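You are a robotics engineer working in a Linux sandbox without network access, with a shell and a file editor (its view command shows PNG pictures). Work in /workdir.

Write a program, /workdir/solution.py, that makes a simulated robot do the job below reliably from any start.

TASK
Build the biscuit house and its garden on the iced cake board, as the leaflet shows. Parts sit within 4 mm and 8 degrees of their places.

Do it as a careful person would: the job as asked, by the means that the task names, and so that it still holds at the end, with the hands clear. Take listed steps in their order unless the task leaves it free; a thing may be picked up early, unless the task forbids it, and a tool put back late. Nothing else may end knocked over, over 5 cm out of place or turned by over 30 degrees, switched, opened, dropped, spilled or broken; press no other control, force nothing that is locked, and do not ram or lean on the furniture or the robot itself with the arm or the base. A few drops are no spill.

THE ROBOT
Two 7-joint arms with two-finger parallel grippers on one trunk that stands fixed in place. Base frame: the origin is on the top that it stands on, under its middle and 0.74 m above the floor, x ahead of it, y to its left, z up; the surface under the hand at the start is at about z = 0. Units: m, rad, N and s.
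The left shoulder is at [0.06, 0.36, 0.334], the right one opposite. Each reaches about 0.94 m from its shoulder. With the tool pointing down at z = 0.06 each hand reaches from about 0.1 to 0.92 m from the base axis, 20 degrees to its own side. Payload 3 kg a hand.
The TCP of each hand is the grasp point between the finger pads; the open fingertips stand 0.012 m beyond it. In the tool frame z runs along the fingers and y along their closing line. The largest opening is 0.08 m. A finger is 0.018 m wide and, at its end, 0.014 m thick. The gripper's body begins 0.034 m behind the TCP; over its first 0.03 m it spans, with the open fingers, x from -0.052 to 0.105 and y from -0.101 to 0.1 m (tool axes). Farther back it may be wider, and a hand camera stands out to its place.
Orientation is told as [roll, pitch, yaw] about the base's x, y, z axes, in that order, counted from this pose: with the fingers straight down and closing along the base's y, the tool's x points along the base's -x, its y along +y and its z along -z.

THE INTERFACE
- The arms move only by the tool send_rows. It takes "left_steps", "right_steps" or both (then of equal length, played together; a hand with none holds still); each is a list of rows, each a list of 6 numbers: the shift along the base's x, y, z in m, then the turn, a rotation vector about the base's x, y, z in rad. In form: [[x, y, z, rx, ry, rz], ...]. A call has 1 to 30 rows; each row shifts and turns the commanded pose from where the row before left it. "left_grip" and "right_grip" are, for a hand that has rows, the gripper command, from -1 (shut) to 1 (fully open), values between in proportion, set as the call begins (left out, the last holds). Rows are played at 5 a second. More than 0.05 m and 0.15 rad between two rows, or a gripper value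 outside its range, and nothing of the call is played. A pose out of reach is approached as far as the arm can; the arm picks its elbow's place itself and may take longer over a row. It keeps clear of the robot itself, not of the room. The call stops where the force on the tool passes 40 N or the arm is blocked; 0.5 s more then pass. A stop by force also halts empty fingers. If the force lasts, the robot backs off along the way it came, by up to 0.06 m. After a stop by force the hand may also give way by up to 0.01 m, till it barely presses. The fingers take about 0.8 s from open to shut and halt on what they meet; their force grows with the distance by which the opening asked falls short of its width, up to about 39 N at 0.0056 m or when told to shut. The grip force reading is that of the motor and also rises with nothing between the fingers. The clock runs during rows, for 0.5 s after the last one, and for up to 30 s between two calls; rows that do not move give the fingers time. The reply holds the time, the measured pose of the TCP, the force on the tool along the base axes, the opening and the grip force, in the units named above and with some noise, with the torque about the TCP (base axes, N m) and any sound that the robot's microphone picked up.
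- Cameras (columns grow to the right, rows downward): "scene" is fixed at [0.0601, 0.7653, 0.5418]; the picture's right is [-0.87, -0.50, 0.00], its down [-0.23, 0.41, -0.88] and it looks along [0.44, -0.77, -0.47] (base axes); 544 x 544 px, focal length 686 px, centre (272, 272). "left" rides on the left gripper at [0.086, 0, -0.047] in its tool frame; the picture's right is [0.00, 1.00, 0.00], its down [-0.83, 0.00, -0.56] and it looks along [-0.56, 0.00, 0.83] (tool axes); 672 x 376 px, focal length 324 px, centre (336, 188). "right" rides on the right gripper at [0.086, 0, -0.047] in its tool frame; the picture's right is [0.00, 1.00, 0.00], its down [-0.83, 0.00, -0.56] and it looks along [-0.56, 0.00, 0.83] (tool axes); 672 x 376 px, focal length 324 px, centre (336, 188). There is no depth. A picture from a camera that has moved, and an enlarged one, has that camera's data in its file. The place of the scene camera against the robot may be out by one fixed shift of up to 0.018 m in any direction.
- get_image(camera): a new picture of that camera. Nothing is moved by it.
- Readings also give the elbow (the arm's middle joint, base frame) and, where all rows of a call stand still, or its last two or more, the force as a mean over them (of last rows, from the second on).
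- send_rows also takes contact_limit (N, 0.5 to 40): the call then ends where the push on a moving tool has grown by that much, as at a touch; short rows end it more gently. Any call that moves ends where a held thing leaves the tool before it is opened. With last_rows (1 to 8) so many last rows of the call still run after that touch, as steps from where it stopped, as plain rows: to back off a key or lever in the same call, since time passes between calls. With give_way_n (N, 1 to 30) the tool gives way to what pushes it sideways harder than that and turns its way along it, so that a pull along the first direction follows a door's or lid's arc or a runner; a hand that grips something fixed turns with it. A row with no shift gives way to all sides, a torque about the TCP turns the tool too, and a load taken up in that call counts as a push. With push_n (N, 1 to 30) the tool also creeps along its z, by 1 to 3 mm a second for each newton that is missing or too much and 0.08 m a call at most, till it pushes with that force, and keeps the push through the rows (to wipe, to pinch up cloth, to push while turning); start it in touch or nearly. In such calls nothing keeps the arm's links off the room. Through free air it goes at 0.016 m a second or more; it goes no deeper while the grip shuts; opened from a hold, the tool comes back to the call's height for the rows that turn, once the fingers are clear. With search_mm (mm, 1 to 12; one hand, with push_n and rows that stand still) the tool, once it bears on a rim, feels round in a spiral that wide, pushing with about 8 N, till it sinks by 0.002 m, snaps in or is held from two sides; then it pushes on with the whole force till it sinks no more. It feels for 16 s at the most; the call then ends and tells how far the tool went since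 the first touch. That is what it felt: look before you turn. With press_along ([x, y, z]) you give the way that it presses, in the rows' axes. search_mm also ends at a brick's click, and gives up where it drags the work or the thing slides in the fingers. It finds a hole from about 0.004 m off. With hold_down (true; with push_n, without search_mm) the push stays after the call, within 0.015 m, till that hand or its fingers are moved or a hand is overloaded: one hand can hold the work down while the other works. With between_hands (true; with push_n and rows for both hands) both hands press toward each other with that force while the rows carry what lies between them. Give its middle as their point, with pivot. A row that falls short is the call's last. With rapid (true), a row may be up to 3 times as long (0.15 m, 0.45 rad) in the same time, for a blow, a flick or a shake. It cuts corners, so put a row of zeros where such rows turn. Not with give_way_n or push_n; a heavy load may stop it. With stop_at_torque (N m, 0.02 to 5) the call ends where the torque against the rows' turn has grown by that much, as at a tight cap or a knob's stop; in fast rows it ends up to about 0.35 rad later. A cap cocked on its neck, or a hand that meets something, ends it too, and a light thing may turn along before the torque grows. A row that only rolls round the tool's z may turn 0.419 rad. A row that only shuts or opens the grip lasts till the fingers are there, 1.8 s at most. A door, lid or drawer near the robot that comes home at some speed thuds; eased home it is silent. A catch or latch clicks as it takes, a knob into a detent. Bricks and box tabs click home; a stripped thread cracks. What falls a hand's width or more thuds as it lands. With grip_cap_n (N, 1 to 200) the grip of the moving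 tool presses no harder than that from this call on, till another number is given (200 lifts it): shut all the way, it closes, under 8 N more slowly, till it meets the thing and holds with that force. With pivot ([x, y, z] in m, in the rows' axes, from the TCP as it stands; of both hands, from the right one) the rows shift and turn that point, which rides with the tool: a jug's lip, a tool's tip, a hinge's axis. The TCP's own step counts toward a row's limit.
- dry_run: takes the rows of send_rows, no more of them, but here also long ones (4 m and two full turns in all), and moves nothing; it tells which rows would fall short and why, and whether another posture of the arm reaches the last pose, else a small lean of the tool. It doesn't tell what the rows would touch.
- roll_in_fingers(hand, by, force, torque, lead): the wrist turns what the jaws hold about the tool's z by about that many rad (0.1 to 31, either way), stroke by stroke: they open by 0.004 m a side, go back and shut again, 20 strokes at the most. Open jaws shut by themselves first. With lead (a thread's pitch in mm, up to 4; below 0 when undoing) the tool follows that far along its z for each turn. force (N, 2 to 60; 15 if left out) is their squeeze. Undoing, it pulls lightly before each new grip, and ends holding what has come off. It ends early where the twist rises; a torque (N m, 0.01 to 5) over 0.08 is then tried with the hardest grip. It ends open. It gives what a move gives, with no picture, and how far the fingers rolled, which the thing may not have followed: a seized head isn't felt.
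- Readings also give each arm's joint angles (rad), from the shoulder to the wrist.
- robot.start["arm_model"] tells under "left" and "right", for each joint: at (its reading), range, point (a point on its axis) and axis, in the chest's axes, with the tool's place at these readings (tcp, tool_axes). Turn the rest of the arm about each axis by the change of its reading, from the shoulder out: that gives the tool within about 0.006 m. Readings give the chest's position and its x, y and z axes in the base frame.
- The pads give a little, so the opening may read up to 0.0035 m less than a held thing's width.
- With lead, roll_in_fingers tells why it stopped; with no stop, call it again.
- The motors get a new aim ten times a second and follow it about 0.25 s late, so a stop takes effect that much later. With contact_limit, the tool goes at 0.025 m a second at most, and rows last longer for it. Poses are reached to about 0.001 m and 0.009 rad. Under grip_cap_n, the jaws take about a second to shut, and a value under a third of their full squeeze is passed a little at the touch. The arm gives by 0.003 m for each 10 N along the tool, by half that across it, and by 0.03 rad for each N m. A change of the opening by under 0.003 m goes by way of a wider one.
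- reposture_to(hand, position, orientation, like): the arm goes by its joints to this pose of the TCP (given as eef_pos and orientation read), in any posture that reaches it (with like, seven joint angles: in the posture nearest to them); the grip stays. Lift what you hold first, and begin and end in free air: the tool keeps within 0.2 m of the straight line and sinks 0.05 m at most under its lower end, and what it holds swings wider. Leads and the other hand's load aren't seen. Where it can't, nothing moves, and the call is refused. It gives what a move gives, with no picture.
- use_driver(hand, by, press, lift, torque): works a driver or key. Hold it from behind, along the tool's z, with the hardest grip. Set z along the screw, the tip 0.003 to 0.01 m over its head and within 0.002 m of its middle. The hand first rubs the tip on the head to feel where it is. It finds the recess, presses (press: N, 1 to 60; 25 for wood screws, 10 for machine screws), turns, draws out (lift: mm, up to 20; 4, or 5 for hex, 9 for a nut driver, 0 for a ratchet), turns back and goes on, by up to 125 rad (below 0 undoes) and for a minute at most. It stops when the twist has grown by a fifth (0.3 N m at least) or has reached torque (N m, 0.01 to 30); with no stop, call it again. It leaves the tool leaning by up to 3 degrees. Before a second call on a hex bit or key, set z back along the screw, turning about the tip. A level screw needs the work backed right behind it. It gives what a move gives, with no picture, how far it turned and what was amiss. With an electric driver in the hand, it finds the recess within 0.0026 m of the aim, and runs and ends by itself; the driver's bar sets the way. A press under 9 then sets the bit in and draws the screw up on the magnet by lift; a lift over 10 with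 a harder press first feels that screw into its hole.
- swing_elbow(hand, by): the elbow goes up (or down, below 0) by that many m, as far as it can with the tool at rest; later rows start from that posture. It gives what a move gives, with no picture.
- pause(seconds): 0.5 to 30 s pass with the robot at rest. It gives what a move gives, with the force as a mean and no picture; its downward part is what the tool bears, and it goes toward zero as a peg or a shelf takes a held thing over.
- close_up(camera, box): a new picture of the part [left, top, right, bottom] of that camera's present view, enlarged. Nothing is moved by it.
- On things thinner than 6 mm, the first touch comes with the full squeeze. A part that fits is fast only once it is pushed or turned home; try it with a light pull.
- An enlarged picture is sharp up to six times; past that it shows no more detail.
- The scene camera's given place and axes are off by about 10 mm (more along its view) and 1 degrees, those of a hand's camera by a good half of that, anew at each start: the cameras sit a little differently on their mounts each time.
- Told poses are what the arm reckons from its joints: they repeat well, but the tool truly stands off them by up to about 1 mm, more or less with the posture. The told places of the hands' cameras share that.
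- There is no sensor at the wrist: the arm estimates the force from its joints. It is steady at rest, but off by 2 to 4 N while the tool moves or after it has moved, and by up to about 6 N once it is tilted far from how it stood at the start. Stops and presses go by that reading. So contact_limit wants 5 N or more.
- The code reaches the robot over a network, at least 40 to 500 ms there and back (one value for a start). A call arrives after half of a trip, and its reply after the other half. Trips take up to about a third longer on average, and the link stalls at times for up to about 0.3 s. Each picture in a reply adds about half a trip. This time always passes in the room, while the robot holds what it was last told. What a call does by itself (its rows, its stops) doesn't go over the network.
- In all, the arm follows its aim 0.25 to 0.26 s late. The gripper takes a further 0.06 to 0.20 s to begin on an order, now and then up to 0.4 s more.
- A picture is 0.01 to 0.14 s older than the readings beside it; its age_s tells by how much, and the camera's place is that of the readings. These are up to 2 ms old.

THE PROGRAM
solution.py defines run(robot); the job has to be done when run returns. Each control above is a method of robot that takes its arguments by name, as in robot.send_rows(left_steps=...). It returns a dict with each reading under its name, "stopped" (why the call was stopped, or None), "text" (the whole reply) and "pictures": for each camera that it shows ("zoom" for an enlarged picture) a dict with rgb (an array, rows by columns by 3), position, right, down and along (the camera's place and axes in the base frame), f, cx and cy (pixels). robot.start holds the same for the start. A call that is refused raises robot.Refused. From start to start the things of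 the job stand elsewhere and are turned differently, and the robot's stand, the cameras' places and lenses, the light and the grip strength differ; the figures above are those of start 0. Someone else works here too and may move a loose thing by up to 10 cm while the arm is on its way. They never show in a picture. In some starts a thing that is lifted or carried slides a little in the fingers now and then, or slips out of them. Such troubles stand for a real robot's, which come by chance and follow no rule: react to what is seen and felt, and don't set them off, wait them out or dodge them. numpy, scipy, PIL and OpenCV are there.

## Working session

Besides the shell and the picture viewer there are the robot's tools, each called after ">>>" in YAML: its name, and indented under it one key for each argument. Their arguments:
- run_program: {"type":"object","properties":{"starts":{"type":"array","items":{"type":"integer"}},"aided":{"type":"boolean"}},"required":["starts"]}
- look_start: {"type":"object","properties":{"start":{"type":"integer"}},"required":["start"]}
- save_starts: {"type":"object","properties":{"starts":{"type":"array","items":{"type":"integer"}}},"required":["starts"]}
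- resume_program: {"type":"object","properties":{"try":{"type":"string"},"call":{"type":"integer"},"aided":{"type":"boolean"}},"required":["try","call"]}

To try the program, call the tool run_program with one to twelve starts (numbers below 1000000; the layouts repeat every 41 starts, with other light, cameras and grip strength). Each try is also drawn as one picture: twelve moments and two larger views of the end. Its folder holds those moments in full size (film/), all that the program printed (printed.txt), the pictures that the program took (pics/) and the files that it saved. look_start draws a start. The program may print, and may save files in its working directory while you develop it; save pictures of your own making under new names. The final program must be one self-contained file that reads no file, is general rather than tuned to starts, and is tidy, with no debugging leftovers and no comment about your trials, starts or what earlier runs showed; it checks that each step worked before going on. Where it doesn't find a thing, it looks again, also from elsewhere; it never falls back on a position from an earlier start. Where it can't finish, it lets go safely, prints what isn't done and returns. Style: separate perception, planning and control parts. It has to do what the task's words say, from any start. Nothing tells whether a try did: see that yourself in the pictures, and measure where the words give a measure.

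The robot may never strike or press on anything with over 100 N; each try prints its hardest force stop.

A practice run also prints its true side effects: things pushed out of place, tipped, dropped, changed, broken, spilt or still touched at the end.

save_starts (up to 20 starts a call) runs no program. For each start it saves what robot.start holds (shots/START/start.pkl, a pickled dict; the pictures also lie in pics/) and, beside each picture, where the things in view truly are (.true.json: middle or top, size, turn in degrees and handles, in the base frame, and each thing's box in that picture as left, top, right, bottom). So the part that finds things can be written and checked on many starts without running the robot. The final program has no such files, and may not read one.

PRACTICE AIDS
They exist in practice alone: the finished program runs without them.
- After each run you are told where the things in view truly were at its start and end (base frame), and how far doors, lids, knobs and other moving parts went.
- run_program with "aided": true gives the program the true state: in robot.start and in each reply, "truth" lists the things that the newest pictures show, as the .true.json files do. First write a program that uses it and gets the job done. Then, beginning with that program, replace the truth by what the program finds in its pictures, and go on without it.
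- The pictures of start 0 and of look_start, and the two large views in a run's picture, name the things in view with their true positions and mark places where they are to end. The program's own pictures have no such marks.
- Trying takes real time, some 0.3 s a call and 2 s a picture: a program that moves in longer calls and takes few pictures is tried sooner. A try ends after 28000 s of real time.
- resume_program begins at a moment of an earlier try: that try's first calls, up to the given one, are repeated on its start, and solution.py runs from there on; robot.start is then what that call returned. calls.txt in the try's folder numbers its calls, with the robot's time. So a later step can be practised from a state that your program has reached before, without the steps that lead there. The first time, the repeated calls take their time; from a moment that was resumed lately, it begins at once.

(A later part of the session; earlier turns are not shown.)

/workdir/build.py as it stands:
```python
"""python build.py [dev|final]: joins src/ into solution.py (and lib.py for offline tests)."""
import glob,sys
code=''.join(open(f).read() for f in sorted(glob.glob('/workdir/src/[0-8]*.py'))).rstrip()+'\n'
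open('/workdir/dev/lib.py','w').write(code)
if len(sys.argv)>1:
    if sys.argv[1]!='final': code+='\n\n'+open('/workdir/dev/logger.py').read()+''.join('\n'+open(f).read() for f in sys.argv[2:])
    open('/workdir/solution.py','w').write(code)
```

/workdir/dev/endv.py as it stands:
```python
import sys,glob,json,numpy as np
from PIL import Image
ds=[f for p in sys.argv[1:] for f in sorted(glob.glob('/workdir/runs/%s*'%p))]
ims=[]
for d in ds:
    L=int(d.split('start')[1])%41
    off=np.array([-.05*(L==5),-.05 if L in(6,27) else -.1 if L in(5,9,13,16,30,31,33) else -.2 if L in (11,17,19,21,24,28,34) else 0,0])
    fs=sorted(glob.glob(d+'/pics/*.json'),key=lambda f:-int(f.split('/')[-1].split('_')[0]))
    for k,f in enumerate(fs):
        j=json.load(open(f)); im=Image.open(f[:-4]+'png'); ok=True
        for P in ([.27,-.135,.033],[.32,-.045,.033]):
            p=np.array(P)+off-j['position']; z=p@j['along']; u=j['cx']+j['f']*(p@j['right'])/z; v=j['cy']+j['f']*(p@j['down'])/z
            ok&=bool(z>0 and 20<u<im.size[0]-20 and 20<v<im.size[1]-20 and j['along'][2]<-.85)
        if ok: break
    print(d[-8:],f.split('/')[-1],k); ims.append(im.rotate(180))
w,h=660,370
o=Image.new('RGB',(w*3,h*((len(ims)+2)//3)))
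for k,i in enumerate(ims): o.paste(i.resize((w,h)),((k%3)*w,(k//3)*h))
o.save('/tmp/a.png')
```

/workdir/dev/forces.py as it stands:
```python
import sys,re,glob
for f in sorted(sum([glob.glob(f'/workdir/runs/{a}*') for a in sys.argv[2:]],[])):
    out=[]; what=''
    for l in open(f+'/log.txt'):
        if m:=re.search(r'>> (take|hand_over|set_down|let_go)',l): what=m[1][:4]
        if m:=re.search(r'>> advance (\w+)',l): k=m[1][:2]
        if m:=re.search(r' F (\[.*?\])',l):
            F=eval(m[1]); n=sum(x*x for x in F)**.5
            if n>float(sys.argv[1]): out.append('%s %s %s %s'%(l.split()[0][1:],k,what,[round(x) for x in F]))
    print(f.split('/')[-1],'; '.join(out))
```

>>> run_program:
  starts: [327,328,329,333,334,337,339]

```text
start 327: the program ran to its end; ended at 1596 s after 735 calls; force stops 0; side effects: none; picture: runs/040_start327/film.png
truly, at the start (base frame, m): biscuit wall middle [0.24, 0.285, 0.039], turned -90.0 degrees; biscuit roof middle [0.332, 0.285, 0.045], turned -90.0 degrees; biscuit gable middle [0.424, 0.285, 0.06], turned -90.0 degrees; biscuit fence middle [0.36, -0.24, 0.027], turned -90.0 degrees; short tree half middle [0.415, -0.24, 0.034], turned -90.0 degrees; tall tree half middle [0.47, -0.24, 0.048], turned -90.0 degrees; biscuit wall middle [0.286, 0.285, 0.039], turned -90.0 degrees; biscuit roof middle [0.378, 0.285, 0.045], turned -90.0 degrees; biscuit gable middle [0.47, 0.285, 0.06], turned -90.0 degrees; biscuit fence middle [0.36, -0.345, 0.027], turned -90.0 degrees; short tree half middle [0.415, -0.345, 0.034], turned -90.0 degrees; tall tree half middle [0.47, -0.345, 0.048], turned -90.0 degrees; biscuit door middle [0.305, -0.24, 0.032], turned -90.0 degrees; biscuit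 chimney middle [0.183, -0.29, 0.021], turned -20.0 degrees; yellow gumdrop middle [0.508, -0.25, 0.01], turned 9.0 degrees; purple gumdrop middle [0.282, -0.447, 0.01], turned 117.0 degrees
truly, at the end (base frame, m): biscuit wall middle [0.391, 0.096, 0.052], turned -180.0 degrees; biscuit roof middle [0.39, 0.026, 0.101], turned 0.0 degrees; biscuit gable middle [0.434, 0.056, 0.073], turned 90.0 degrees; biscuit fence middle [0.258, 0.109, 0.04], turned -90.0 degrees; short tree half middle [0.35, -0.119, 0.047], turned -90.0 degrees; tall tree half middle [0.35, -0.119, 0.061], turned -180.0 degrees; biscuit wall middle [0.391, 0.016, 0.052], turned -180.0 degrees; biscuit roof middle [0.39, 0.086, 0.101], turned -180.0 degrees; biscuit gable middle [0.347, 0.055, 0.073], turned -90.0 degrees; biscuit fence middle [0.257, 0.001, 0.04], turned 90.0 degrees; short tree half middle [0.423, -0.069, 0.047], turned -91.0 degrees; tall tree half middle [0.423, -0.07, 0.061], turned -1.0 degrees; biscuit door middle [0.327, 0.056, 0.045], turned 90.0 degrees; biscuit chimney middle [0.39, 0.056, 0.138], turned -90.0 degrees; yellow gumdrop middle [0.319, -0.044, 0.033], turned -62.0 degrees; purple gumdrop middle [0.27, -0.083, 0.033], turned -76.0 degrees
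The house and its garden are built.
calls 690 views 175 clock 1595.7 cpu 379 MB 523

start 328: the program ran to its end; ended at 1197 s after 598 calls; force stops 0; side effects: none; picture: runs/040_start328/film.png
truly, at the start (base frame, m): biscuit wall middle [0.24, 0.285, 0.039], turned -90.0 degrees; biscuit roof middle [0.332, 0.285, 0.045], turned -90.0 degrees; biscuit gable middle [0.424, 0.285, 0.06], turned -90.0 degrees; biscuit fence middle [0.36, -0.24, 0.027], turned -90.0 degrees; short tree half middle [0.415, -0.24, 0.034], turned -90.0 degrees; tall tree half middle [0.47, -0.24, 0.048], turned -90.0 degrees; biscuit wall middle [0.286, 0.285, 0.039], turned -90.0 degrees; biscuit roof middle [0.378, 0.285, 0.045], turned -90.0 degrees; biscuit gable middle [0.47, 0.285, 0.06], turned -90.0 degrees; biscuit fence middle [0.36, -0.345, 0.027], turned -90.0 degrees; short tree half middle [0.415, -0.345, 0.034], turned -90.0 degrees; tall tree half middle [0.47, -0.345, 0.048], turned -90.0 degrees; biscuit door middle [0.305, -0.24, 0.032], turned -90.0 degrees; biscuit chimney middle [0.17, -0.22, 0.021], turned -153.0 degrees; yellow gumdrop middle [0.194, -0.137, 0.01], turned -126.0 degrees; purple gumdrop middle [0.507, -0.389, 0.01], turned 66.0 degrees
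truly, at the end (base frame, m): biscuit wall middle [0.391, 0.095, 0.052], turned -179.0 degrees; biscuit roof middle [0.39, 0.025, 0.101], turned 0.0 degrees; biscuit gable middle [0.434, 0.055, 0.073], turned 90.0 degrees; biscuit fence middle [0.256, 0.109, 0.04], turned -89.0 degrees; short tree half middle [0.423, -0.07, 0.047], turned 90.0 degrees; tall tree half middle [0.422, -0.071, 0.061], turned -1.0 degrees; biscuit wall middle [0.391, 0.015, 0.052], turned 180.0 degrees; biscuit roof middle [0.39, 0.085, 0.101], turned 0.0 degrees; biscuit gable middle [0.347, 0.055, 0.073], turned -90.0 degrees; biscuit fence middle [0.257, 0.0, 0.04], turned 90.0 degrees; short tree half middle [0.35, -0.12, 0.047], turned -89.0 degrees; tall tree half middle [0.349, -0.12, 0.061], turned 179.0 degrees; biscuit door middle [0.326, 0.055, 0.045], turned 90.0 degrees; biscuit chimney middle [0.39, 0.055, 0.137], turned -90.0 degrees; yellow gumdrop middle [0.321, -0.045, 0.033], turned -72.0 degrees; purple gumdrop middle [0.27, -0.084, 0.033], turned 77.0 degrees
The house and its garden are built.
calls 564 views 149 clock 1196.7 cpu 105 MB 531

start 329: the program ran to its end; ended at 1262 s after 624 calls; force stops 0; side effects: none; picture: runs/040_start329/film.png
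truly, at the start (base frame, m): biscuit wall middle [0.24, 0.285, 0.039], turned -90.0 degrees; biscuit roof middle [0.332, 0.285, 0.045], turned -90.0 degrees; biscuit gable middle [0.424, 0.285, 0.06], turned -90.0 degrees; biscuit fence middle [0.36, -0.24, 0.027], turned -90.0 degrees; short tree half middle [0.415, -0.24, 0.034], turned -90.0 degrees; tall tree half middle [0.47, -0.24, 0.048], turned -90.0 degrees; biscuit wall middle [0.286, 0.285, 0.039], turned -90.0 degrees; biscuit roof middle [0.378, 0.285, 0.045], turned -90.0 degrees; biscuit gable middle [0.47, 0.285, 0.06], turned -90.0 degrees; biscuit fence middle [0.36, -0.345, 0.027], turned -90.0 degrees; short tree half middle [0.415, -0.345, 0.034], turned -90.0 degrees; tall tree half middle [0.47, -0.345, 0.048], turned -90.0 degrees; biscuit door middle [0.305, -0.24, 0.032], turned -90.0 degrees; biscuit chimney middle [0.278, -0.443, 0.021], turned -91.0 degrees; yellow gumdrop middle [0.181, -0.377, 0.01], turned 38.0 degrees; purple gumdrop middle [0.168, -0.126, 0.01], turned 170.0 degrees
truly, at the end (base frame, m): biscuit wall middle [0.39, 0.095, 0.052], turned -180.0 degrees; biscuit roof middle [0.389, 0.025, 0.101], turned 0.0 degrees; biscuit gable middle [0.435, 0.055, 0.073], turned 90.0 degrees; biscuit fence middle [0.257, 0.11, 0.04], turned -90.0 degrees; short tree half middle [0.423, -0.071, 0.047], turned -90.0 degrees; tall tree half middle [0.423, -0.07, 0.061], turned 0.0 degrees; biscuit wall middle [0.39, 0.015, 0.052], turned -180.0 degrees; biscuit roof middle [0.391, 0.085, 0.101], turned 180.0 degrees; biscuit gable middle [0.346, 0.055, 0.073], turned -90.0 degrees; biscuit fence middle [0.257, 0.0, 0.04], turned 90.0 degrees; short tree half middle [0.35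, -0.12, 0.047], turned -90.0 degrees; tall tree half middle [0.35, -0.12, 0.061], turned 180.0 degrees; biscuit door middle [0.325, 0.055, 0.045], turned 90.0 degrees; biscuit chimney middle [0.391, 0.055, 0.138], turned 90.0 degrees; yellow gumdrop middle [0.32, -0.044, 0.033], turned -57.0 degrees; purple gumdrop middle [0.27, -0.083, 0.033], turned 173.0 degrees
The house and its garden are built.
calls 589 views 154 clock 1261.7 cpu 120 MB 453

start 333: the program ran to its end; ended at 1397 s after 628 calls; force stops 0; side effects: none; picture: runs/040_start333/film.png
truly, at the start (base frame, m): biscuit wall middle [0.19, 0.185, 0.039], turned -90.0 degrees; biscuit roof middle [0.282, 0.185, 0.045], turned -90.0 degrees; biscuit gable middle [0.374, 0.185, 0.06], turned -90.0 degrees; biscuit fence middle [0.31, -0.34, 0.027], turned -90.0 degrees; short tree half middle [0.365, -0.34, 0.034], turned -90.0 degrees; tall tree half middle [0.42, -0.34, 0.048], turned -90.0 degrees; biscuit wall middle [0.236, 0.185, 0.039], turned -90.0 degrees; biscuit roof middle [0.328, 0.185, 0.045], turned -90.0 degrees; biscuit gable middle [0.42, 0.185, 0.06], turned -90.0 degrees; biscuit fence middle [0.31, -0.445, 0.027], turned -90.0 degrees; short tree half middle [0.365, -0.445, 0.034], turned -90.0 degrees; tall tree half middle [0.42, -0.445, 0.048], turned -90.0 degrees; biscuit door middle [0.255, -0.34, 0.032], turned -90.0 degrees; biscuit chimney middle [0.094, -0.238, 0.021], turned -80.0 degrees; yellow gumdrop middle [0.477, -0.35, 0.01], turned -173.0 degrees; purple gumdrop middle [0.487, -0.282, 0.01], turned -49.0 degrees
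truly, at the end (base frame, m): biscuit wall middle [0.339, -0.085, 0.052], turned 180.0 degrees; biscuit roof middle [0.339, -0.075, 0.101], turned -180.0 degrees; biscuit gable middle [0.296, -0.045, 0.073], turned -90.0 degrees; biscuit fence middle [0.207, 0.01, 0.04], turned 90.0 degrees; short tree half middle [0.372, -0.17, 0.047], turned -90.0 degrees; tall tree half middle [0.372, -0.17, 0.061], turned 179.0 degrees; biscuit wall middle [0.34, -0.005, 0.052], turned 180.0 degrees; biscuit roof middle [0.34, -0.015, 0.102], turned -180.0 degrees; biscuit gable middle [0.384, -0.045, 0.073], turned -90.0 degrees; biscuit fence middle [0.206, -0.099, 0.04], turned 90.0 degrees; short tree half middle [0.3, -0.22, 0.047], turned -89.0 degrees; tall tree half middle [0.3, -0.22, 0.061], turned -180.0 degrees; biscuit door middle [0.276, -0.045, 0.045], turned 90.0 degrees; biscuit chimney middle [0.341, -0.044, 0.138], turned 90.0 degrees; yellow gumdrop middle [0.271, -0.145, 0.033], turned -40.0 degrees; purple gumdrop middle [0.22, -0.185, 0.033], turned -132.0 degrees
At the orange gumdrop: the purple gumdrop is not where it was.
The house and its garden are built.
calls 590 views 162 clock 1396.6 cpu 163 MB 522

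start 334: the program ran to its end; ended at 1376 s after 652 calls; force stops 0; side effects: none; picture: runs/040_start334/film.png
truly, at the start (base frame, m): biscuit wall middle [0.24, 0.235, 0.039], turned -90.0 degrees; biscuit roof middle [0.332, 0.235, 0.045], turned -90.0 degrees; biscuit gable middle [0.424, 0.235, 0.06], turned -90.0 degrees; biscuit fence middle [0.36, -0.29, 0.027], turned -90.0 degrees; short tree half middle [0.415, -0.29, 0.034], turned -90.0 degrees; tall tree half middle [0.47, -0.29, 0.048], turned -90.0 degrees; biscuit wall middle [0.286, 0.235, 0.039], turned -90.0 degrees; biscuit roof middle [0.378, 0.235, 0.045], turned -90.0 degrees; biscuit gable middle [0.47, 0.235, 0.06], turned -90.0 degrees; biscuit fence middle [0.36, -0.395, 0.027], turned -90.0 degrees; short tree half middle [0.415, -0.395, 0.034], turned -90.0 degrees; tall tree half middle [0.47, -0.395, 0.048], turned -90.0 degrees; biscuit door middle [0.305, -0.29, 0.032], turned -90.0 degrees; biscuit chimney middle [0.531, -0.245, 0.021], turned -140.0 degrees; yellow gumdrop middle [0.18, -0.344, 0.01], turned 41.0 degrees; purple gumdrop middle [0.251, -0.351, 0.02], turned 71.0 degrees
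truly, at the end (base frame, m): biscuit wall middle [0.389, 0.045, 0.052], turned 180.0 degrees; biscuit roof middle [0.39, -0.025, 0.102], turned 0.0 degrees; biscuit gable middle [0.346, 0.005, 0.073], turned 90.0 degrees; biscuit fence middle [0.257, 0.06, 0.04], turned -90.0 degrees; short tree half middle [0.35, -0.169, 0.047], turned -89.0 degrees; tall tree half middle [0.423, -0.12, 0.061], turned 180.0 degrees; biscuit wall middle [0.39, -0.035, 0.052], turned 180.0 degrees; biscuit roof middle [0.39, 0.035, 0.101], turned -180.0 degrees; biscuit gable middle [0.433, 0.005, 0.073], turned -90.0 degrees; biscuit fence middle [0.257, -0.049, 0.04], turned 90.0 degrees; short tree half middle [0.423, -0.12, 0.047], turned -90.0 degrees; tall tree half middle [0.35, -0.169, 0.061], turned -180.0 degrees; biscuit door middle [0.326, 0.005, 0.045], turned 90.0 degrees; biscuit chimney middle [0.39, 0.005, 0.138], turned 90.0 degrees; yellow gumdrop middle [0.32, -0.095, 0.033], turned -32.0 degrees; purple gumdrop middle [0.271, -0.133, 0.033], turned 14.0 degrees
At the yellow gumdrop: the yellow gumdrop is not where it was.
The house and its garden are built.
calls 603 views 165 clock 1375.8 cpu 146 MB 566

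start 337: the program ran to its end; ended at 1376 s after 612 calls; force stops 0; side effects: none; picture: runs/040_start337/film.png
truly, at the start (base frame, m): biscuit wall middle [0.24, 0.185, 0.039], turned -90.0 degrees; biscuit roof middle [0.332, 0.185, 0.045], turned -90.0 degrees; biscuit gable middle [0.424, 0.185, 0.06], turned -90.0 degrees; biscuit fence middle [0.36, -0.34, 0.027], turned -90.0 degrees; short tree half middle [0.415, -0.34, 0.034], turned -90.0 degrees; tall tree half middle [0.47, -0.34, 0.048], turned -90.0 degrees; biscuit wall middle [0.286, 0.185, 0.039], turned -90.0 degrees; biscuit roof middle [0.378, 0.185, 0.045], turned -90.0 degrees; biscuit gable middle [0.47, 0.185, 0.06], turned -90.0 degrees; biscuit fence middle [0.36, -0.445, 0.027], turned -90.0 degrees; short tree half middle [0.415, -0.445, 0.034], turned -90.0 degrees; tall tree half middle [0.47, -0.445, 0.048], turned -90.0 degrees; biscuit door middle [0.305, -0.34, 0.032], turned -90.0 degrees; biscuit chimney middle [0.252, -0.384, 0.031], turned 50.0 degrees; yellow gumdrop middle [0.518, -0.456, 0.01], turned -104.0 degrees; orange gumdrop middle [0.545, -0.34, 0.01], turned 41.0 degrees
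truly, at the end (base frame, m): biscuit wall middle [0.39, -0.085, 0.052], turned -180.0 degrees; biscuit roof middle [0.39, -0.014, 0.102], turned 0.0 degrees; biscuit gable middle [0.434, -0.045, 0.073], turned -90.0 degrees; biscuit fence middle [0.257, 0.011, 0.04], turned -90.0 degrees; short tree half middle [0.35, -0.221, 0.047], turned -90.0 degrees; tall tree half middle [0.35, -0.22, 0.061], turned 180.0 degrees; biscuit wall middle [0.39, -0.005, 0.052], turned -180.0 degrees; biscuit roof middle [0.391, -0.075, 0.102], turned 0.0 degrees; biscuit gable middle [0.346, -0.045, 0.073], turned -90.0 degrees; biscuit fence middle [0.257, -0.1, 0.04], turned 90.0 degrees; short tree half middle [0.423, -0.17, 0.047], turned -91.0 degrees; tall tree half middle [0.424, -0.17, 0.061], turned 179.0 degrees; biscuit door middle [0.326, -0.045, 0.045], turned 89.0 degrees; biscuit chimney middle [0.389, -0.045, 0.138], turned 90.0 degrees; yellow gumdrop middle [0.32, -0.145, 0.033], turned -171.0 degrees; purple gumdrop middle [0.269, -0.183, 0.033], turned -115.0 degrees
The house and its garden are built.
calls 578 views 153 clock 1376.2 cpu 125 MB 521

start 339: the program ran to its end; ended at 1880 s after 752 calls; force stops 0; side effects: none; picture: runs/040_start339/film.png
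truly, at the start (base frame, m): biscuit wall middle [0.24, 0.085, 0.039], turned -90.0 degrees; biscuit roof middle [0.332, 0.085, 0.045], turned -90.0 degrees; biscuit gable middle [0.424, 0.085, 0.06], turned -90.0 degrees; biscuit fence middle [0.36, -0.44, 0.027], turned -90.0 degrees; short tree half middle [0.415, -0.44, 0.034], turned -90.0 degrees; tall tree half middle [0.47, -0.44, 0.048], turned -90.0 degrees; biscuit wall middle [0.286, 0.085, 0.039], turned -90.0 degrees; biscuit roof middle [0.378, 0.085, 0.045], turned -90.0 degrees; biscuit gable middle [0.47, 0.085, 0.06], turned -90.0 degrees; biscuit fence middle [0.36, -0.545, 0.027], turned -90.0 degrees; short tree half middle [0.415, -0.545, 0.034], turned -90.0 degrees; tall tree half middle [0.47, -0.545, 0.048], turned -90.0 degrees; biscuit door middle [0.305, -0.44, 0.032], turned -90.0 degrees; biscuit chimney middle [0.502, -0.64, 0.021], turned 146.0 degrees; yellow gumdrop middle [0.553, -0.575, 0.01], turned 165.0 degrees; purple gumdrop middle [0.197, -0.511, 0.01], turned 151.0 degrees
truly, at the end (base frame, m): biscuit wall middle [0.39, -0.185, 0.052], turned 180.0 degrees; biscuit roof middle [0.391, -0.115, 0.102], turned 180.0 degrees; biscuit gable middle [0.345, -0.145, 0.073], turned -90.0 degrees; biscuit fence middle [0.257, -0.09, 0.04], turned -89.0 degrees; short tree half middle [0.35, -0.32, 0.047], turned -89.0 degrees; tall tree half middle [0.35, -0.32, 0.061], turned 0.0 degrees; biscuit wall middle [0.39, -0.105, 0.052], turned 180.0 degrees; biscuit roof middle [0.39, -0.175, 0.101], turned 0.0 degrees; biscuit gable middle [0.434, -0.145, 0.073], turned -90.0 degrees; biscuit fence middle [0.257, -0.199, 0.04], turned 90.0 degrees; short tree half middle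 [0.423, -0.269, 0.047], turned -90.0 degrees; tall tree half middle [0.423, -0.269, 0.061], turned 0.0 degrees; biscuit door middle [0.326, -0.145, 0.045], turned 90.0 degrees; biscuit chimney middle [0.389, -0.145, 0.138], turned -90.0 degrees; yellow gumdrop middle [0.32, -0.245, 0.033], turned -124.0 degrees; purple gumdrop middle [0.27, -0.283, 0.033], turned -145.0 degrees
At the orange gumdrop: it has slid in the fingers.
At the orange gumdrop: it has slid in the fingers.
The house and its garden are built.
calls 703 views 179 clock 1880.2 cpu 348 MB 515
```

```bash
cd /workdir && python build.py final && cmp solution.py /tmp/final_v035.py; python dev/forces.py 12 040; grep -h "stopped" runs/040*/log.txt | cut -c1-260 | head -5; sed -i 's/^w,h=660,370/w,h=480,270/; s/w\*3,h\*((len(ims)+2)\/\/3)/w*4,h*((len(ims)+3)\/\/4)/; s/(k%3)\*w,(k\/\/3)\*h/(k%4)*w,(k\/\/4)*h/' dev/endv.py; python dev/endv.py 038 040 >/dev/null
```

```text
040_start327 
040_start328 
040_start329 
040_start333 
040_start334 
040_start337 
040_start339 
[365 765s cpu65 m303]   rows right 30 [  0.1   0.1 -53.9  -1.6  -3.2  -4.4] {'contact_limit': 7} -> [0.4222, -0.0704, 0.0854] [-0.012, 0.004, 3.124] F [0.4, 1.3, 1.7] w 0.0051 15.9 {'stopped': "stopped in row 30 (right hand): the force on the tool changed by a
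[193 401s cpu39 m300]   rows right 10 [  0.8  -0.2 -17.1  -1.8   1.3   2.9] {'contact_limit': 7} -> [0.3236, 0.0552, 0.0523] [-0.007, 0.529, 3.138] F [1.8, 0.2, 1.0] w 0.029 12.6 {'stopped': "stopped in row 10 (right hand): the force on the tool changed by as 
[380 802s cpu65 m301]   rows right 30 [  1.1   0.3 -53.7   0.6   2.3  -5.9] {'contact_limit': 7} -> [0.349, -0.1196, 0.0848] [0.0, 0.0, -0.017] F [-0.6, 0.6, 0.8] w 0.0052 13.2 {'stopped': "stopped in row 30 (right hand): the force on the tool changed by as mu
[140 287s cpu34 m308]   rows left 6 [  0.   -0.2 -11.    0.1   0.9  -0.6] {'contact_limit': 7} -> [0.4343, 0.0561, 0.1062] [0.004, -0.004, -1.567] F [-0.2, -0.4, 1.6] w 0.0048 12.6 {'stopped': "stopped in row 6 (left hand): the force on the tool changed by as 
[401 834s cpu67 m309]   rows right 1 [-0.5  0.  -0.7 -8.6  3.6  1.9] {'contact_limit': 7} -> [0.3523, -0.1194, 0.0856] [-0.004, -0.002, -0.003] F [1.1, -0.1, 2.8] w 0.0047 13.5 {'stopped': "stopped in row 1 (right hand): the force on the tool changed by as muc
```

View /tmp/a.png

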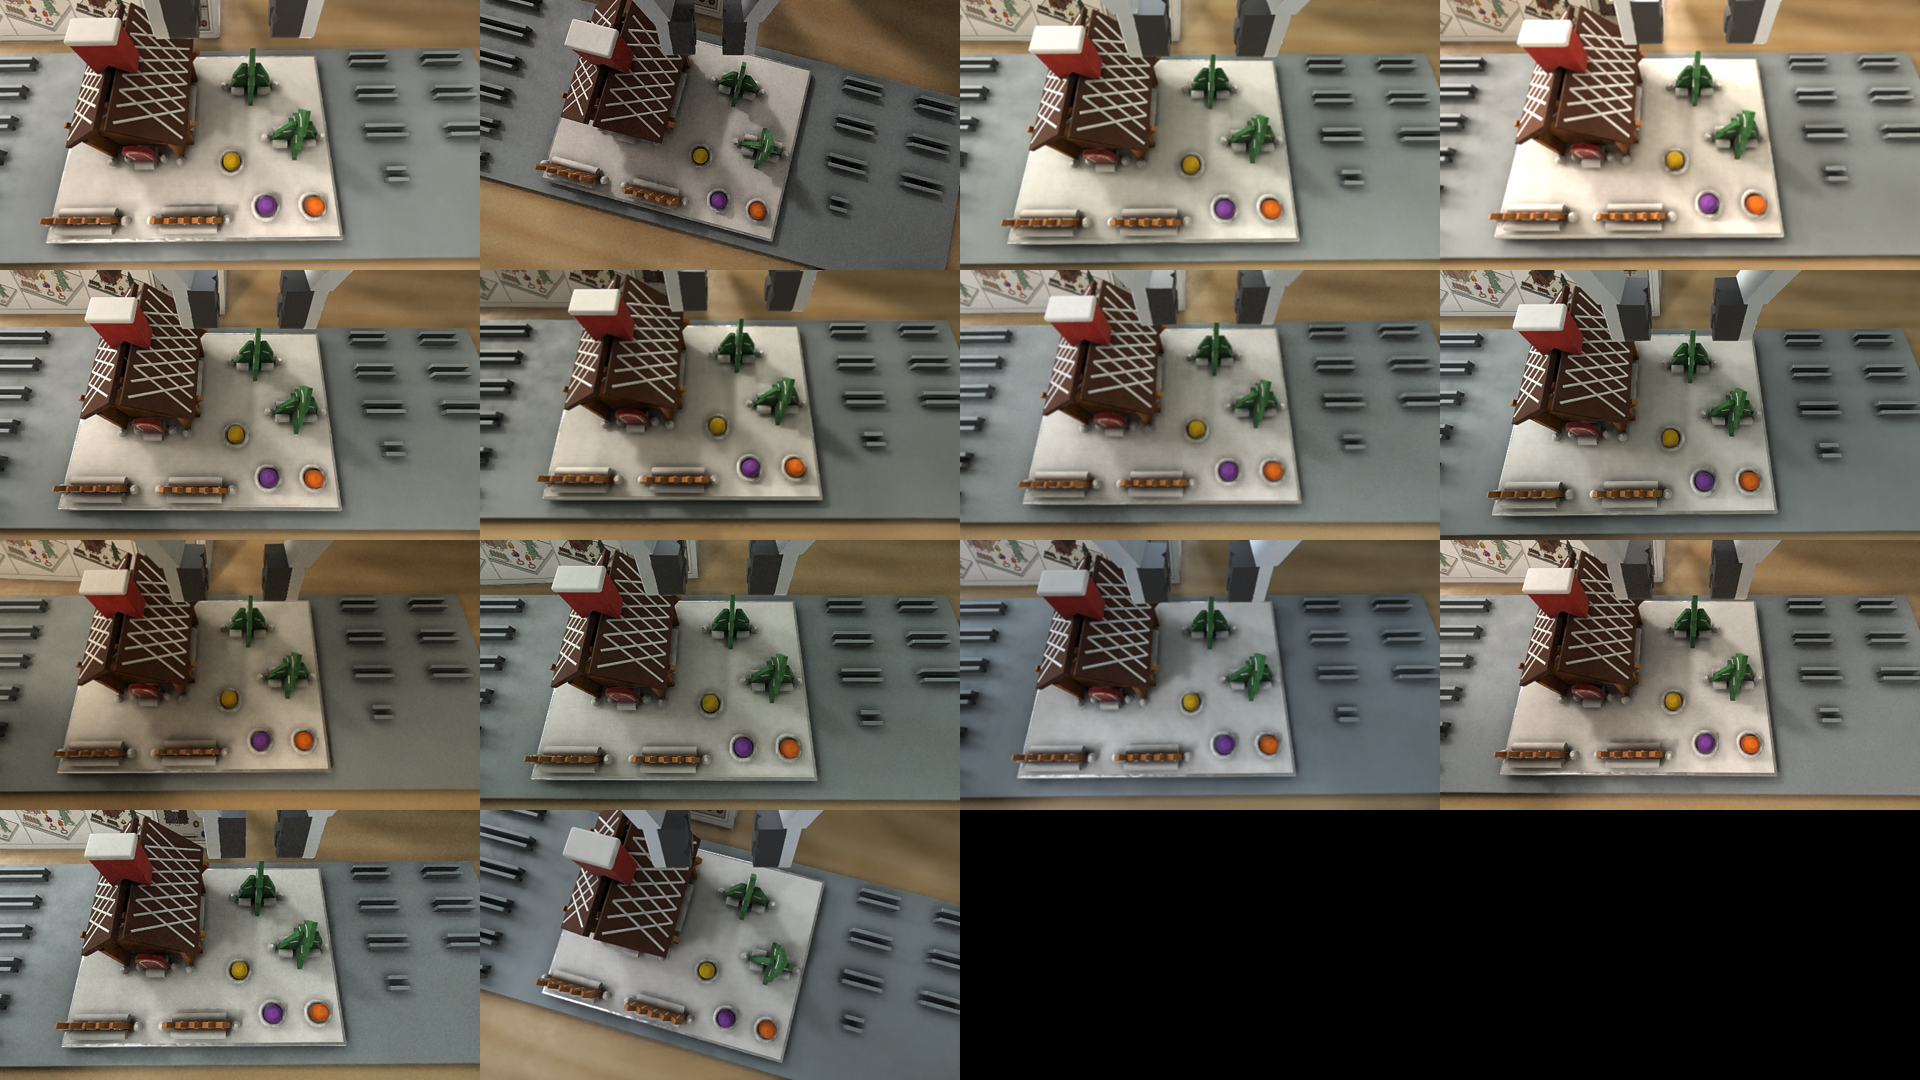

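>>> run_program:
  starts: [330,331,332,335,336,338,340]

```text
start 330: the program ran to its end; ended at 1357 s after 593 calls; force stops 0; side effects: none; picture: runs/041_start330/film.png
truly, at the start (base frame, m): biscuit wall middle [0.24, 0.285, 0.039], turned -90.0 degrees; biscuit roof middle [0.332, 0.285, 0.045], turned -90.0 degrees; biscuit gable middle [0.424, 0.285, 0.06], turned -90.0 degrees; biscuit fence middle [0.36, -0.24, 0.027], turned -90.0 degrees; short tree half middle [0.415, -0.24, 0.034], turned -90.0 degrees; tall tree half middle [0.47, -0.24, 0.048], turned -90.0 degrees; biscuit wall middle [0.286, 0.285, 0.039], turned -90.0 degrees; biscuit roof middle [0.378, 0.285, 0.045], turned -90.0 degrees; biscuit gable middle [0.47, 0.285, 0.06], turned -90.0 degrees; biscuit fence middle [0.36, -0.345, 0.027], turned -90.0 degrees; short tree half middle [0.415, -0.345, 0.034], turned -90.0 degrees; tall tree half middle [0.47, -0.345, 0.048], turned -90.0 degrees; biscuit door middle [0.305, -0.24, 0.032], turned -90.0 degrees; biscuit chimney middle [0.327, -0.369, 0.031], turned 86.0 degrees; yellow gumdrop middle [0.472, -0.435, 0.01], turned -117.0 degrees; purple gumdrop middle [0.541, -0.224, 0.01], turned 117.0 degrees
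truly, at the end (base frame, m): biscuit wall middle [0.39, 0.094, 0.052], turned -180.0 degrees; biscuit roof middle [0.39, 0.024, 0.102], turned 0.0 degrees; biscuit gable middle [0.347, 0.055, 0.073], turned 90.0 degrees; biscuit fence middle [0.257, 0.0, 0.04], turned 90.0 degrees; short tree half middle [0.423, -0.07, 0.047], turned 90.0 degrees; tall tree half middle [0.424, -0.071, 0.061], turned -1.0 degrees; biscuit wall middle [0.39, 0.014, 0.052], turned 180.0 degrees; biscuit roof middle [0.39, 0.085, 0.102], turned 180.0 degrees; biscuit gable middle [0.434, 0.054, 0.073], turned -90.0 degrees; biscuit fence middle [0.257, 0.11, 0.04], turned -90.0 degrees; short tree half middle [0.35, -0.12, 0.047], turned -89.0 degrees; tall tree half middle [0.35, -0.12, 0.061], turned -180.0 degrees; biscuit door middle [0.326, 0.055, 0.045], turned 90.0 degrees; biscuit chimney middle [0.39, 0.055, 0.138], turned -90.0 degrees; yellow gumdrop middle [0.319, -0.046, 0.033], turned 62.0 degrees; purple gumdrop middle [0.271, -0.083, 0.033], turned 159.0 degrees
The house and its garden are built.

start 331: the program ran to its end; ended at 1210 s after 591 calls; force stops 0; side effects: none; picture: runs/041_start331/film.png
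truly, at the start (base frame, m): biscuit wall middle [0.24, 0.285, 0.039], turned -90.0 degrees; biscuit roof middle [0.332, 0.285, 0.045], turned -90.0 degrees; biscuit gable middle [0.424, 0.285, 0.06], turned -90.0 degrees; biscuit fence middle [0.36, -0.24, 0.027], turned -90.0 degrees; short tree half middle [0.415, -0.24, 0.034], turned -90.0 degrees; tall tree half middle [0.47, -0.24, 0.048], turned -90.0 degrees; biscuit wall middle [0.286, 0.285, 0.039], turned -90.0 degrees; biscuit roof middle [0.378, 0.285, 0.045], turned -90.0 degrees; biscuit gable middle [0.47, 0.285, 0.06], turned -90.0 degrees; biscuit fence middle [0.36, -0.345, 0.027], turned -90.0 degrees; short tree half middle [0.415, -0.345, 0.034], turned -90.0 degrees; tall tree half middle [0.47, -0.345, 0.048], turned -90.0 degrees; biscuit door middle [0.305, -0.24, 0.032], turned -90.0 degrees; biscuit chimney middle [0.27, -0.36, 0.031], turned 166.0 degrees; yellow gumdrop middle [0.517, -0.185, 0.01], turned -145.0 degrees; purple gumdrop middle [0.523, -0.334, 0.01], turned -27.0 degrees
truly, at the end (base frame, m): biscuit wall middle [0.39, 0.095, 0.052], turned 180.0 degrees; biscuit roof middle [0.39, 0.025, 0.101], turned 0.0 degrees; biscuit gable middle [0.434, 0.056, 0.073], turned 90.0 degrees; biscuit fence middle [0.257, 0.109, 0.04], turned -90.0 degrees; short tree half middle [0.424, -0.07, 0.047], turned 90.0 degrees; tall tree half middle [0.423, -0.07, 0.061], turned -179.0 degrees; biscuit wall middle [0.39, 0.015, 0.052], turned 180.0 degrees; biscuit roof middle [0.39, 0.086, 0.102], turned 0.0 degrees; biscuit gable middle [0.347, 0.055, 0.073], turned -90.0 degrees; biscuit fence middle [0.257, 0.001, 0.04], turned 90.0 degrees; short tree half middle [0.35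, -0.12, 0.047], turned -90.0 degrees; tall tree half middle [0.35, -0.12, 0.061], turned 180.0 degrees; biscuit door middle [0.326, 0.055, 0.045], turned 90.0 degrees; biscuit chimney middle [0.39, 0.056, 0.138], turned -90.0 degrees; yellow gumdrop middle [0.32, -0.045, 0.033], turned -97.0 degrees; purple gumdrop middle [0.27, -0.083, 0.033], turned 68.0 degrees
The house and its garden are built.

start 332: the program ran to its end; ended at 1468 s after 694 calls; force stops 0; side effects: none; picture: runs/041_start332/film.png
truly, at the start (base frame, m): biscuit wall middle [0.24, 0.285, 0.039], turned -90.0 degrees; biscuit roof middle [0.332, 0.285, 0.045], turned -90.0 degrees; biscuit gable middle [0.424, 0.285, 0.06], turned -90.0 degrees; biscuit fence middle [0.36, -0.24, 0.027], turned -90.0 degrees; short tree half middle [0.415, -0.24, 0.034], turned -90.0 degrees; tall tree half middle [0.47, -0.24, 0.048], turned -90.0 degrees; biscuit wall middle [0.286, 0.285, 0.039], turned -90.0 degrees; biscuit roof middle [0.378, 0.285, 0.045], turned -90.0 degrees; biscuit gable middle [0.47, 0.285, 0.06], turned -90.0 degrees; biscuit fence middle [0.36, -0.345, 0.027], turned -90.0 degrees; short tree half middle [0.415, -0.345, 0.034], turned -90.0 degrees; tall tree half middle [0.47, -0.345, 0.048], turned -90.0 degrees; biscuit door middle [0.305, -0.24, 0.032], turned -90.0 degrees; biscuit chimney middle [0.258, -0.387, 0.031], turned 121.0 degrees; yellow gumdrop middle [0.204, -0.196, 0.01], turned 94.0 degrees; purple gumdrop middle [0.355, -0.423, 0.01], turned 68.0 degrees
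truly, at the end (base frame, m): biscuit wall middle [0.39, 0.095, 0.052], turned -180.0 degrees; biscuit roof middle [0.39, 0.025, 0.101], turned 0.0 degrees; biscuit gable middle [0.434, 0.055, 0.073], turned 90.0 degrees; biscuit fence middle [0.258, 0.109, 0.04], turned -89.0 degrees; short tree half middle [0.424, -0.069, 0.047], turned 90.0 degrees; tall tree half middle [0.423, -0.07, 0.061], turned 0.0 degrees; biscuit wall middle [0.39, 0.015, 0.052], turned -180.0 degrees; biscuit roof middle [0.39, 0.085, 0.102], turned -180.0 degrees; biscuit gable middle [0.346, 0.055, 0.073], turned -90.0 degrees; biscuit fence middle [0.257, 0.0, 0.04], turned 90.0 degrees; short tree half middle [0.35, -0.121, 0.047], turned -88.0 degrees; tall tree half middle [0.35, -0.121, 0.061], turned 0.0 degrees; biscuit door middle [0.326, 0.055, 0.045], turned 89.0 degrees; biscuit chimney middle [0.389, 0.055, 0.138], turned -90.0 degrees; yellow gumdrop middle [0.319, -0.044, 0.033], turned -161.0 degrees; purple gumdrop middle [0.271, -0.083, 0.033], turned 75.0 degrees
At the tall tree half: it slipped out of the fingers.
At the tall tree half: the tall tree half is not where it was.
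The house and its garden are built.

start 335: the program ran to its end; ended at 1297 s after 629 calls; force stops 0; side effects: none; picture: runs/041_start335/film.png
truly, at the start (base frame, m): biscuit wall middle [0.24, 0.285, 0.039], turned -90.0 degrees; biscuit roof middle [0.332, 0.285, 0.045], turned -90.0 degrees; biscuit gable middle [0.424, 0.285, 0.06], turned -90.0 degrees; biscuit fence middle [0.36, -0.24, 0.027], turned -90.0 degrees; short tree half middle [0.415, -0.24, 0.034], turned -90.0 degrees; tall tree half middle [0.47, -0.24, 0.048], turned -90.0 degrees; biscuit wall middle [0.286, 0.285, 0.039], turned -90.0 degrees; biscuit roof middle [0.378, 0.285, 0.045], turned -90.0 degrees; biscuit gable middle [0.47, 0.285, 0.06], turned -90.0 degrees; biscuit fence middle [0.36, -0.345, 0.027], turned -90.0 degrees; short tree half middle [0.415, -0.345, 0.034], turned -90.0 degrees; tall tree half middle [0.47, -0.345, 0.048], turned -90.0 degrees; biscuit door middle [0.305, -0.24, 0.032], turned -90.0 degrees; biscuit chimney middle [0.192, -0.266, 0.021], turned -82.0 degrees; yellow gumdrop middle [0.55, -0.24, 0.009], turned -82.0 degrees; purple gumdrop middle [0.169, -0.139, 0.01], turned 49.0 degrees
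truly, at the end (base frame, m): biscuit wall middle [0.39, 0.095, 0.052], turned -180.0 degrees; biscuit roof middle [0.39, 0.025, 0.101], turned 0.0 degrees; biscuit gable middle [0.433, 0.056, 0.073], turned 90.0 degrees; biscuit fence middle [0.257, 0.11, 0.04], turned -90.0 degrees; short tree half middle [0.423, -0.07, 0.047], turned -91.0 degrees; tall tree half middle [0.35, -0.119, 0.061], turned 0.0 degrees; biscuit wall middle [0.39, 0.015, 0.052], turned 180.0 degrees; biscuit roof middle [0.39, 0.086, 0.101], turned 0.0 degrees; biscuit gable middle [0.346, 0.056, 0.073], turned -91.0 degrees; biscuit fence middle [0.257, -0.001, 0.04], turned 90.0 degrees; short tree half middle [0.35, -0.12, 0.047], turned -90.0 degrees; tall tree half middle [0.423, -0.069, 0.061], turned 0.0 degrees; biscuit door middle [0.326, 0.056, 0.045], turned 90.0 degrees; biscuit chimney middle [0.39, 0.056, 0.138], turned 90.0 degrees; yellow gumdrop middle [0.32, -0.045, 0.033], turned -109.0 degrees; purple gumdrop middle [0.27, -0.083, 0.033], turned -29.0 degrees
The house and its garden are built.

start 336: the program ran to its end; ended at 1338 s after 669 calls; force stops 0; side effects: none; picture: runs/041_start336/film.png
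truly, at the start (base frame, m): biscuit wall middle [0.24, 0.285, 0.039], turned -90.0 degrees; biscuit roof middle [0.332, 0.285, 0.045], turned -90.0 degrees; biscuit gable middle [0.424, 0.285, 0.06], turned -90.0 degrees; biscuit fence middle [0.36, -0.24, 0.027], turned -90.0 degrees; short tree half middle [0.415, -0.24, 0.034], turned -90.0 degrees; tall tree half middle [0.47, -0.24, 0.048], turned -90.0 degrees; biscuit wall middle [0.286, 0.285, 0.039], turned -90.0 degrees; biscuit roof middle [0.378, 0.285, 0.045], turned -90.0 degrees; biscuit gable middle [0.47, 0.285, 0.06], turned -90.0 degrees; biscuit fence middle [0.36, -0.345, 0.027], turned -90.0 degrees; short tree half middle [0.415, -0.345, 0.034], turned -90.0 degrees; tall tree half middle [0.47, -0.345, 0.048], turned -90.0 degrees; biscuit door middle [0.305, -0.24, 0.032], turned -90.0 degrees; biscuit chimney middle [0.532, -0.322, 0.021], turned -120.0 degrees; yellow gumdrop middle [0.231, -0.235, 0.02], turned -77.0 degrees; purple gumdrop middle [0.2, -0.277, 0.01], turned -4.0 degrees
truly, at the end (base frame, m): biscuit wall middle [0.39, 0.096, 0.052], turned 180.0 degrees; biscuit roof middle [0.39, 0.025, 0.101], turned 0.0 degrees; biscuit gable middle [0.433, 0.055, 0.073], turned 90.0 degrees; biscuit fence middle [0.257, 0.109, 0.04], turned -90.0 degrees; short tree half middle [0.423, -0.07, 0.047], turned 91.0 degrees; tall tree half middle [0.349, -0.12, 0.061], turned -180.0 degrees; biscuit wall middle [0.39, 0.015, 0.052], turned 180.0 degrees; biscuit roof middle [0.39, 0.085, 0.101], turned 0.0 degrees; biscuit gable middle [0.346, 0.055, 0.073], turned -90.0 degrees; biscuit fence middle [0.257, 0.0, 0.04], turned 90.0 degrees; short tree half middle [0.349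, -0.121, 0.047], turned -90.0 degrees; tall tree half middle [0.424, -0.071, 0.061], turned -180.0 degrees; biscuit door middle [0.326, 0.054, 0.045], turned 90.0 degrees; biscuit chimney middle [0.39, 0.055, 0.138], turned -90.0 degrees; yellow gumdrop middle [0.32, -0.045, 0.033], turned -178.0 degrees; purple gumdrop middle [0.269, -0.083, 0.033], turned 26.0 degrees
At the chimney: the chimney is not where it was.
The house and its garden are built.

start 338: the program ran to its end; ended at 1295 s after 594 calls; force stops 0; side effects: none; picture: runs/041_start338/film.png
truly, at the start (base frame, m): biscuit wall middle [0.24, 0.285, 0.039], turned -90.0 degrees; biscuit roof middle [0.332, 0.285, 0.045], turned -90.0 degrees; biscuit gable middle [0.424, 0.285, 0.06], turned -90.0 degrees; biscuit fence middle [0.36, -0.24, 0.027], turned -90.0 degrees; short tree half middle [0.415, -0.24, 0.034], turned -90.0 degrees; tall tree half middle [0.47, -0.24, 0.048], turned -90.0 degrees; biscuit wall middle [0.286, 0.285, 0.039], turned -90.0 degrees; biscuit roof middle [0.378, 0.285, 0.045], turned -90.0 degrees; biscuit gable middle [0.47, 0.285, 0.06], turned -90.0 degrees; biscuit fence middle [0.36, -0.345, 0.027], turned -90.0 degrees; short tree half middle [0.415, -0.345, 0.034], turned -90.0 degrees; tall tree half middle [0.47, -0.345, 0.048], turned -90.0 degrees; biscuit door middle [0.305, -0.24, 0.032], turned -90.0 degrees; biscuit chimney middle [0.473, -0.446, 0.021], turned -172.0 degrees; yellow gumdrop middle [0.524, -0.38, 0.01], turned 105.0 degrees; purple gumdrop middle [0.16, 0.074, 0.01], turned 139.0 degrees
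truly, at the end (base frame, m): biscuit wall middle [0.39, 0.095, 0.052], turned -179.0 degrees; biscuit roof middle [0.391, 0.025, 0.101], turned 0.0 degrees; biscuit gable middle [0.434, 0.056, 0.073], turned 91.0 degrees; biscuit fence middle [0.257, 0.109, 0.04], turned -90.0 degrees; short tree half middle [0.423, -0.07, 0.047], turned -92.0 degrees; tall tree half middle [0.35, -0.12, 0.061], turned 0.0 degrees; biscuit wall middle [0.39, 0.015, 0.052], turned -180.0 degrees; biscuit roof middle [0.39, 0.086, 0.101], turned -180.0 degrees; biscuit gable middle [0.346, 0.055, 0.073], turned -90.0 degrees; biscuit fence middle [0.257, 0.0, 0.04], turned 90.0 degrees; short tree half middle [0.35, -0.12, 0.047], turned -90.0 degrees; tall tree half middle [0.422, -0.07, 0.061], turned 179.0 degrees; biscuit door middle [0.326, 0.054, 0.045], turned 90.0 degrees; biscuit chimney middle [0.389, 0.055, 0.138], turned -90.0 degrees; yellow gumdrop middle [0.32, -0.046, 0.033], turned 1.0 degrees; purple gumdrop middle [0.271, -0.083, 0.033], turned 85.0 degrees
The house and its garden are built.

start 340: the program ran to its end; ended at 1358 s after 604 calls; force stops 0; side effects: none; picture: runs/041_start340/film.png
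truly, at the start (base frame, m): biscuit wall middle [0.24, 0.285, 0.039], turned -90.0 degrees; biscuit roof middle [0.332, 0.285, 0.045], turned -90.0 degrees; biscuit gable middle [0.424, 0.285, 0.06], turned -90.0 degrees; biscuit fence middle [0.36, -0.24, 0.027], turned -90.0 degrees; short tree half middle [0.415, -0.24, 0.034], turned -90.0 degrees; tall tree half middle [0.47, -0.24, 0.048], turned -90.0 degrees; biscuit wall middle [0.286, 0.285, 0.039], turned -90.0 degrees; biscuit roof middle [0.378, 0.285, 0.045], turned -90.0 degrees; biscuit gable middle [0.47, 0.285, 0.06], turned -90.0 degrees; biscuit fence middle [0.36, -0.345, 0.027], turned -90.0 degrees; short tree half middle [0.415, -0.345, 0.034], turned -90.0 degrees; tall tree half middle [0.47, -0.345, 0.048], turned -90.0 degrees; biscuit door middle [0.305, -0.24, 0.032], turned -90.0 degrees; biscuit chimney middle [0.533, -0.131, 0.021], turned -93.0 degrees; yellow gumdrop middle [0.35, -0.424, 0.01], turned 41.0 degrees; purple gumdrop middle [0.201, -0.149, 0.01], turned 24.0 degrees
truly, at the end (base frame, m): biscuit wall middle [0.39, 0.095, 0.052], turned 180.0 degrees; biscuit roof middle [0.389, 0.025, 0.101], turned 0.0 degrees; biscuit gable middle [0.433, 0.055, 0.073], turned 90.0 degrees; biscuit fence middle [0.258, 0.11, 0.04], turned -90.0 degrees; short tree half middle [0.423, -0.069, 0.047], turned 90.0 degrees; tall tree half middle [0.423, -0.07, 0.061], turned 0.0 degrees; biscuit wall middle [0.39, 0.015, 0.052], turned 180.0 degrees; biscuit roof middle [0.39, 0.085, 0.101], turned 0.0 degrees; biscuit gable middle [0.346, 0.055, 0.073], turned -90.0 degrees; biscuit fence middle [0.257, 0.0, 0.04], turned 90.0 degrees; short tree half middle [0.349, -0.12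, 0.047], turned -90.0 degrees; tall tree half middle [0.351, -0.119, 0.061], turned -180.0 degrees; biscuit door middle [0.326, 0.055, 0.045], turned 90.0 degrees; biscuit chimney middle [0.39, 0.055, 0.138], turned -90.0 degrees; yellow gumdrop middle [0.321, -0.044, 0.033], turned -121.0 degrees; purple gumdrop middle [0.271, -0.084, 0.033], turned 117.0 degrees
At the tall tree half: it has slid in the fingers.
The house and its garden are built.
```

```bash
cd /workdir && cmp solution.py /tmp/final_v035.py && echo same && python dev/endv.py 041 && wc -l solution.py && ls
```

```text
same
start330 638_left.json 4
start331 634_left.json 4
start332 737_left.json 4
start335 670_left.json 4
start336 703_left.json 7
start338 639_left.json 4
start340 649_left.json 4
2278 solution.py
build.py
dev
ed.py
lg.sh
ls_truth.py
mont.py
pics
pk.py
runs
shots
solution.py
src
start0
```

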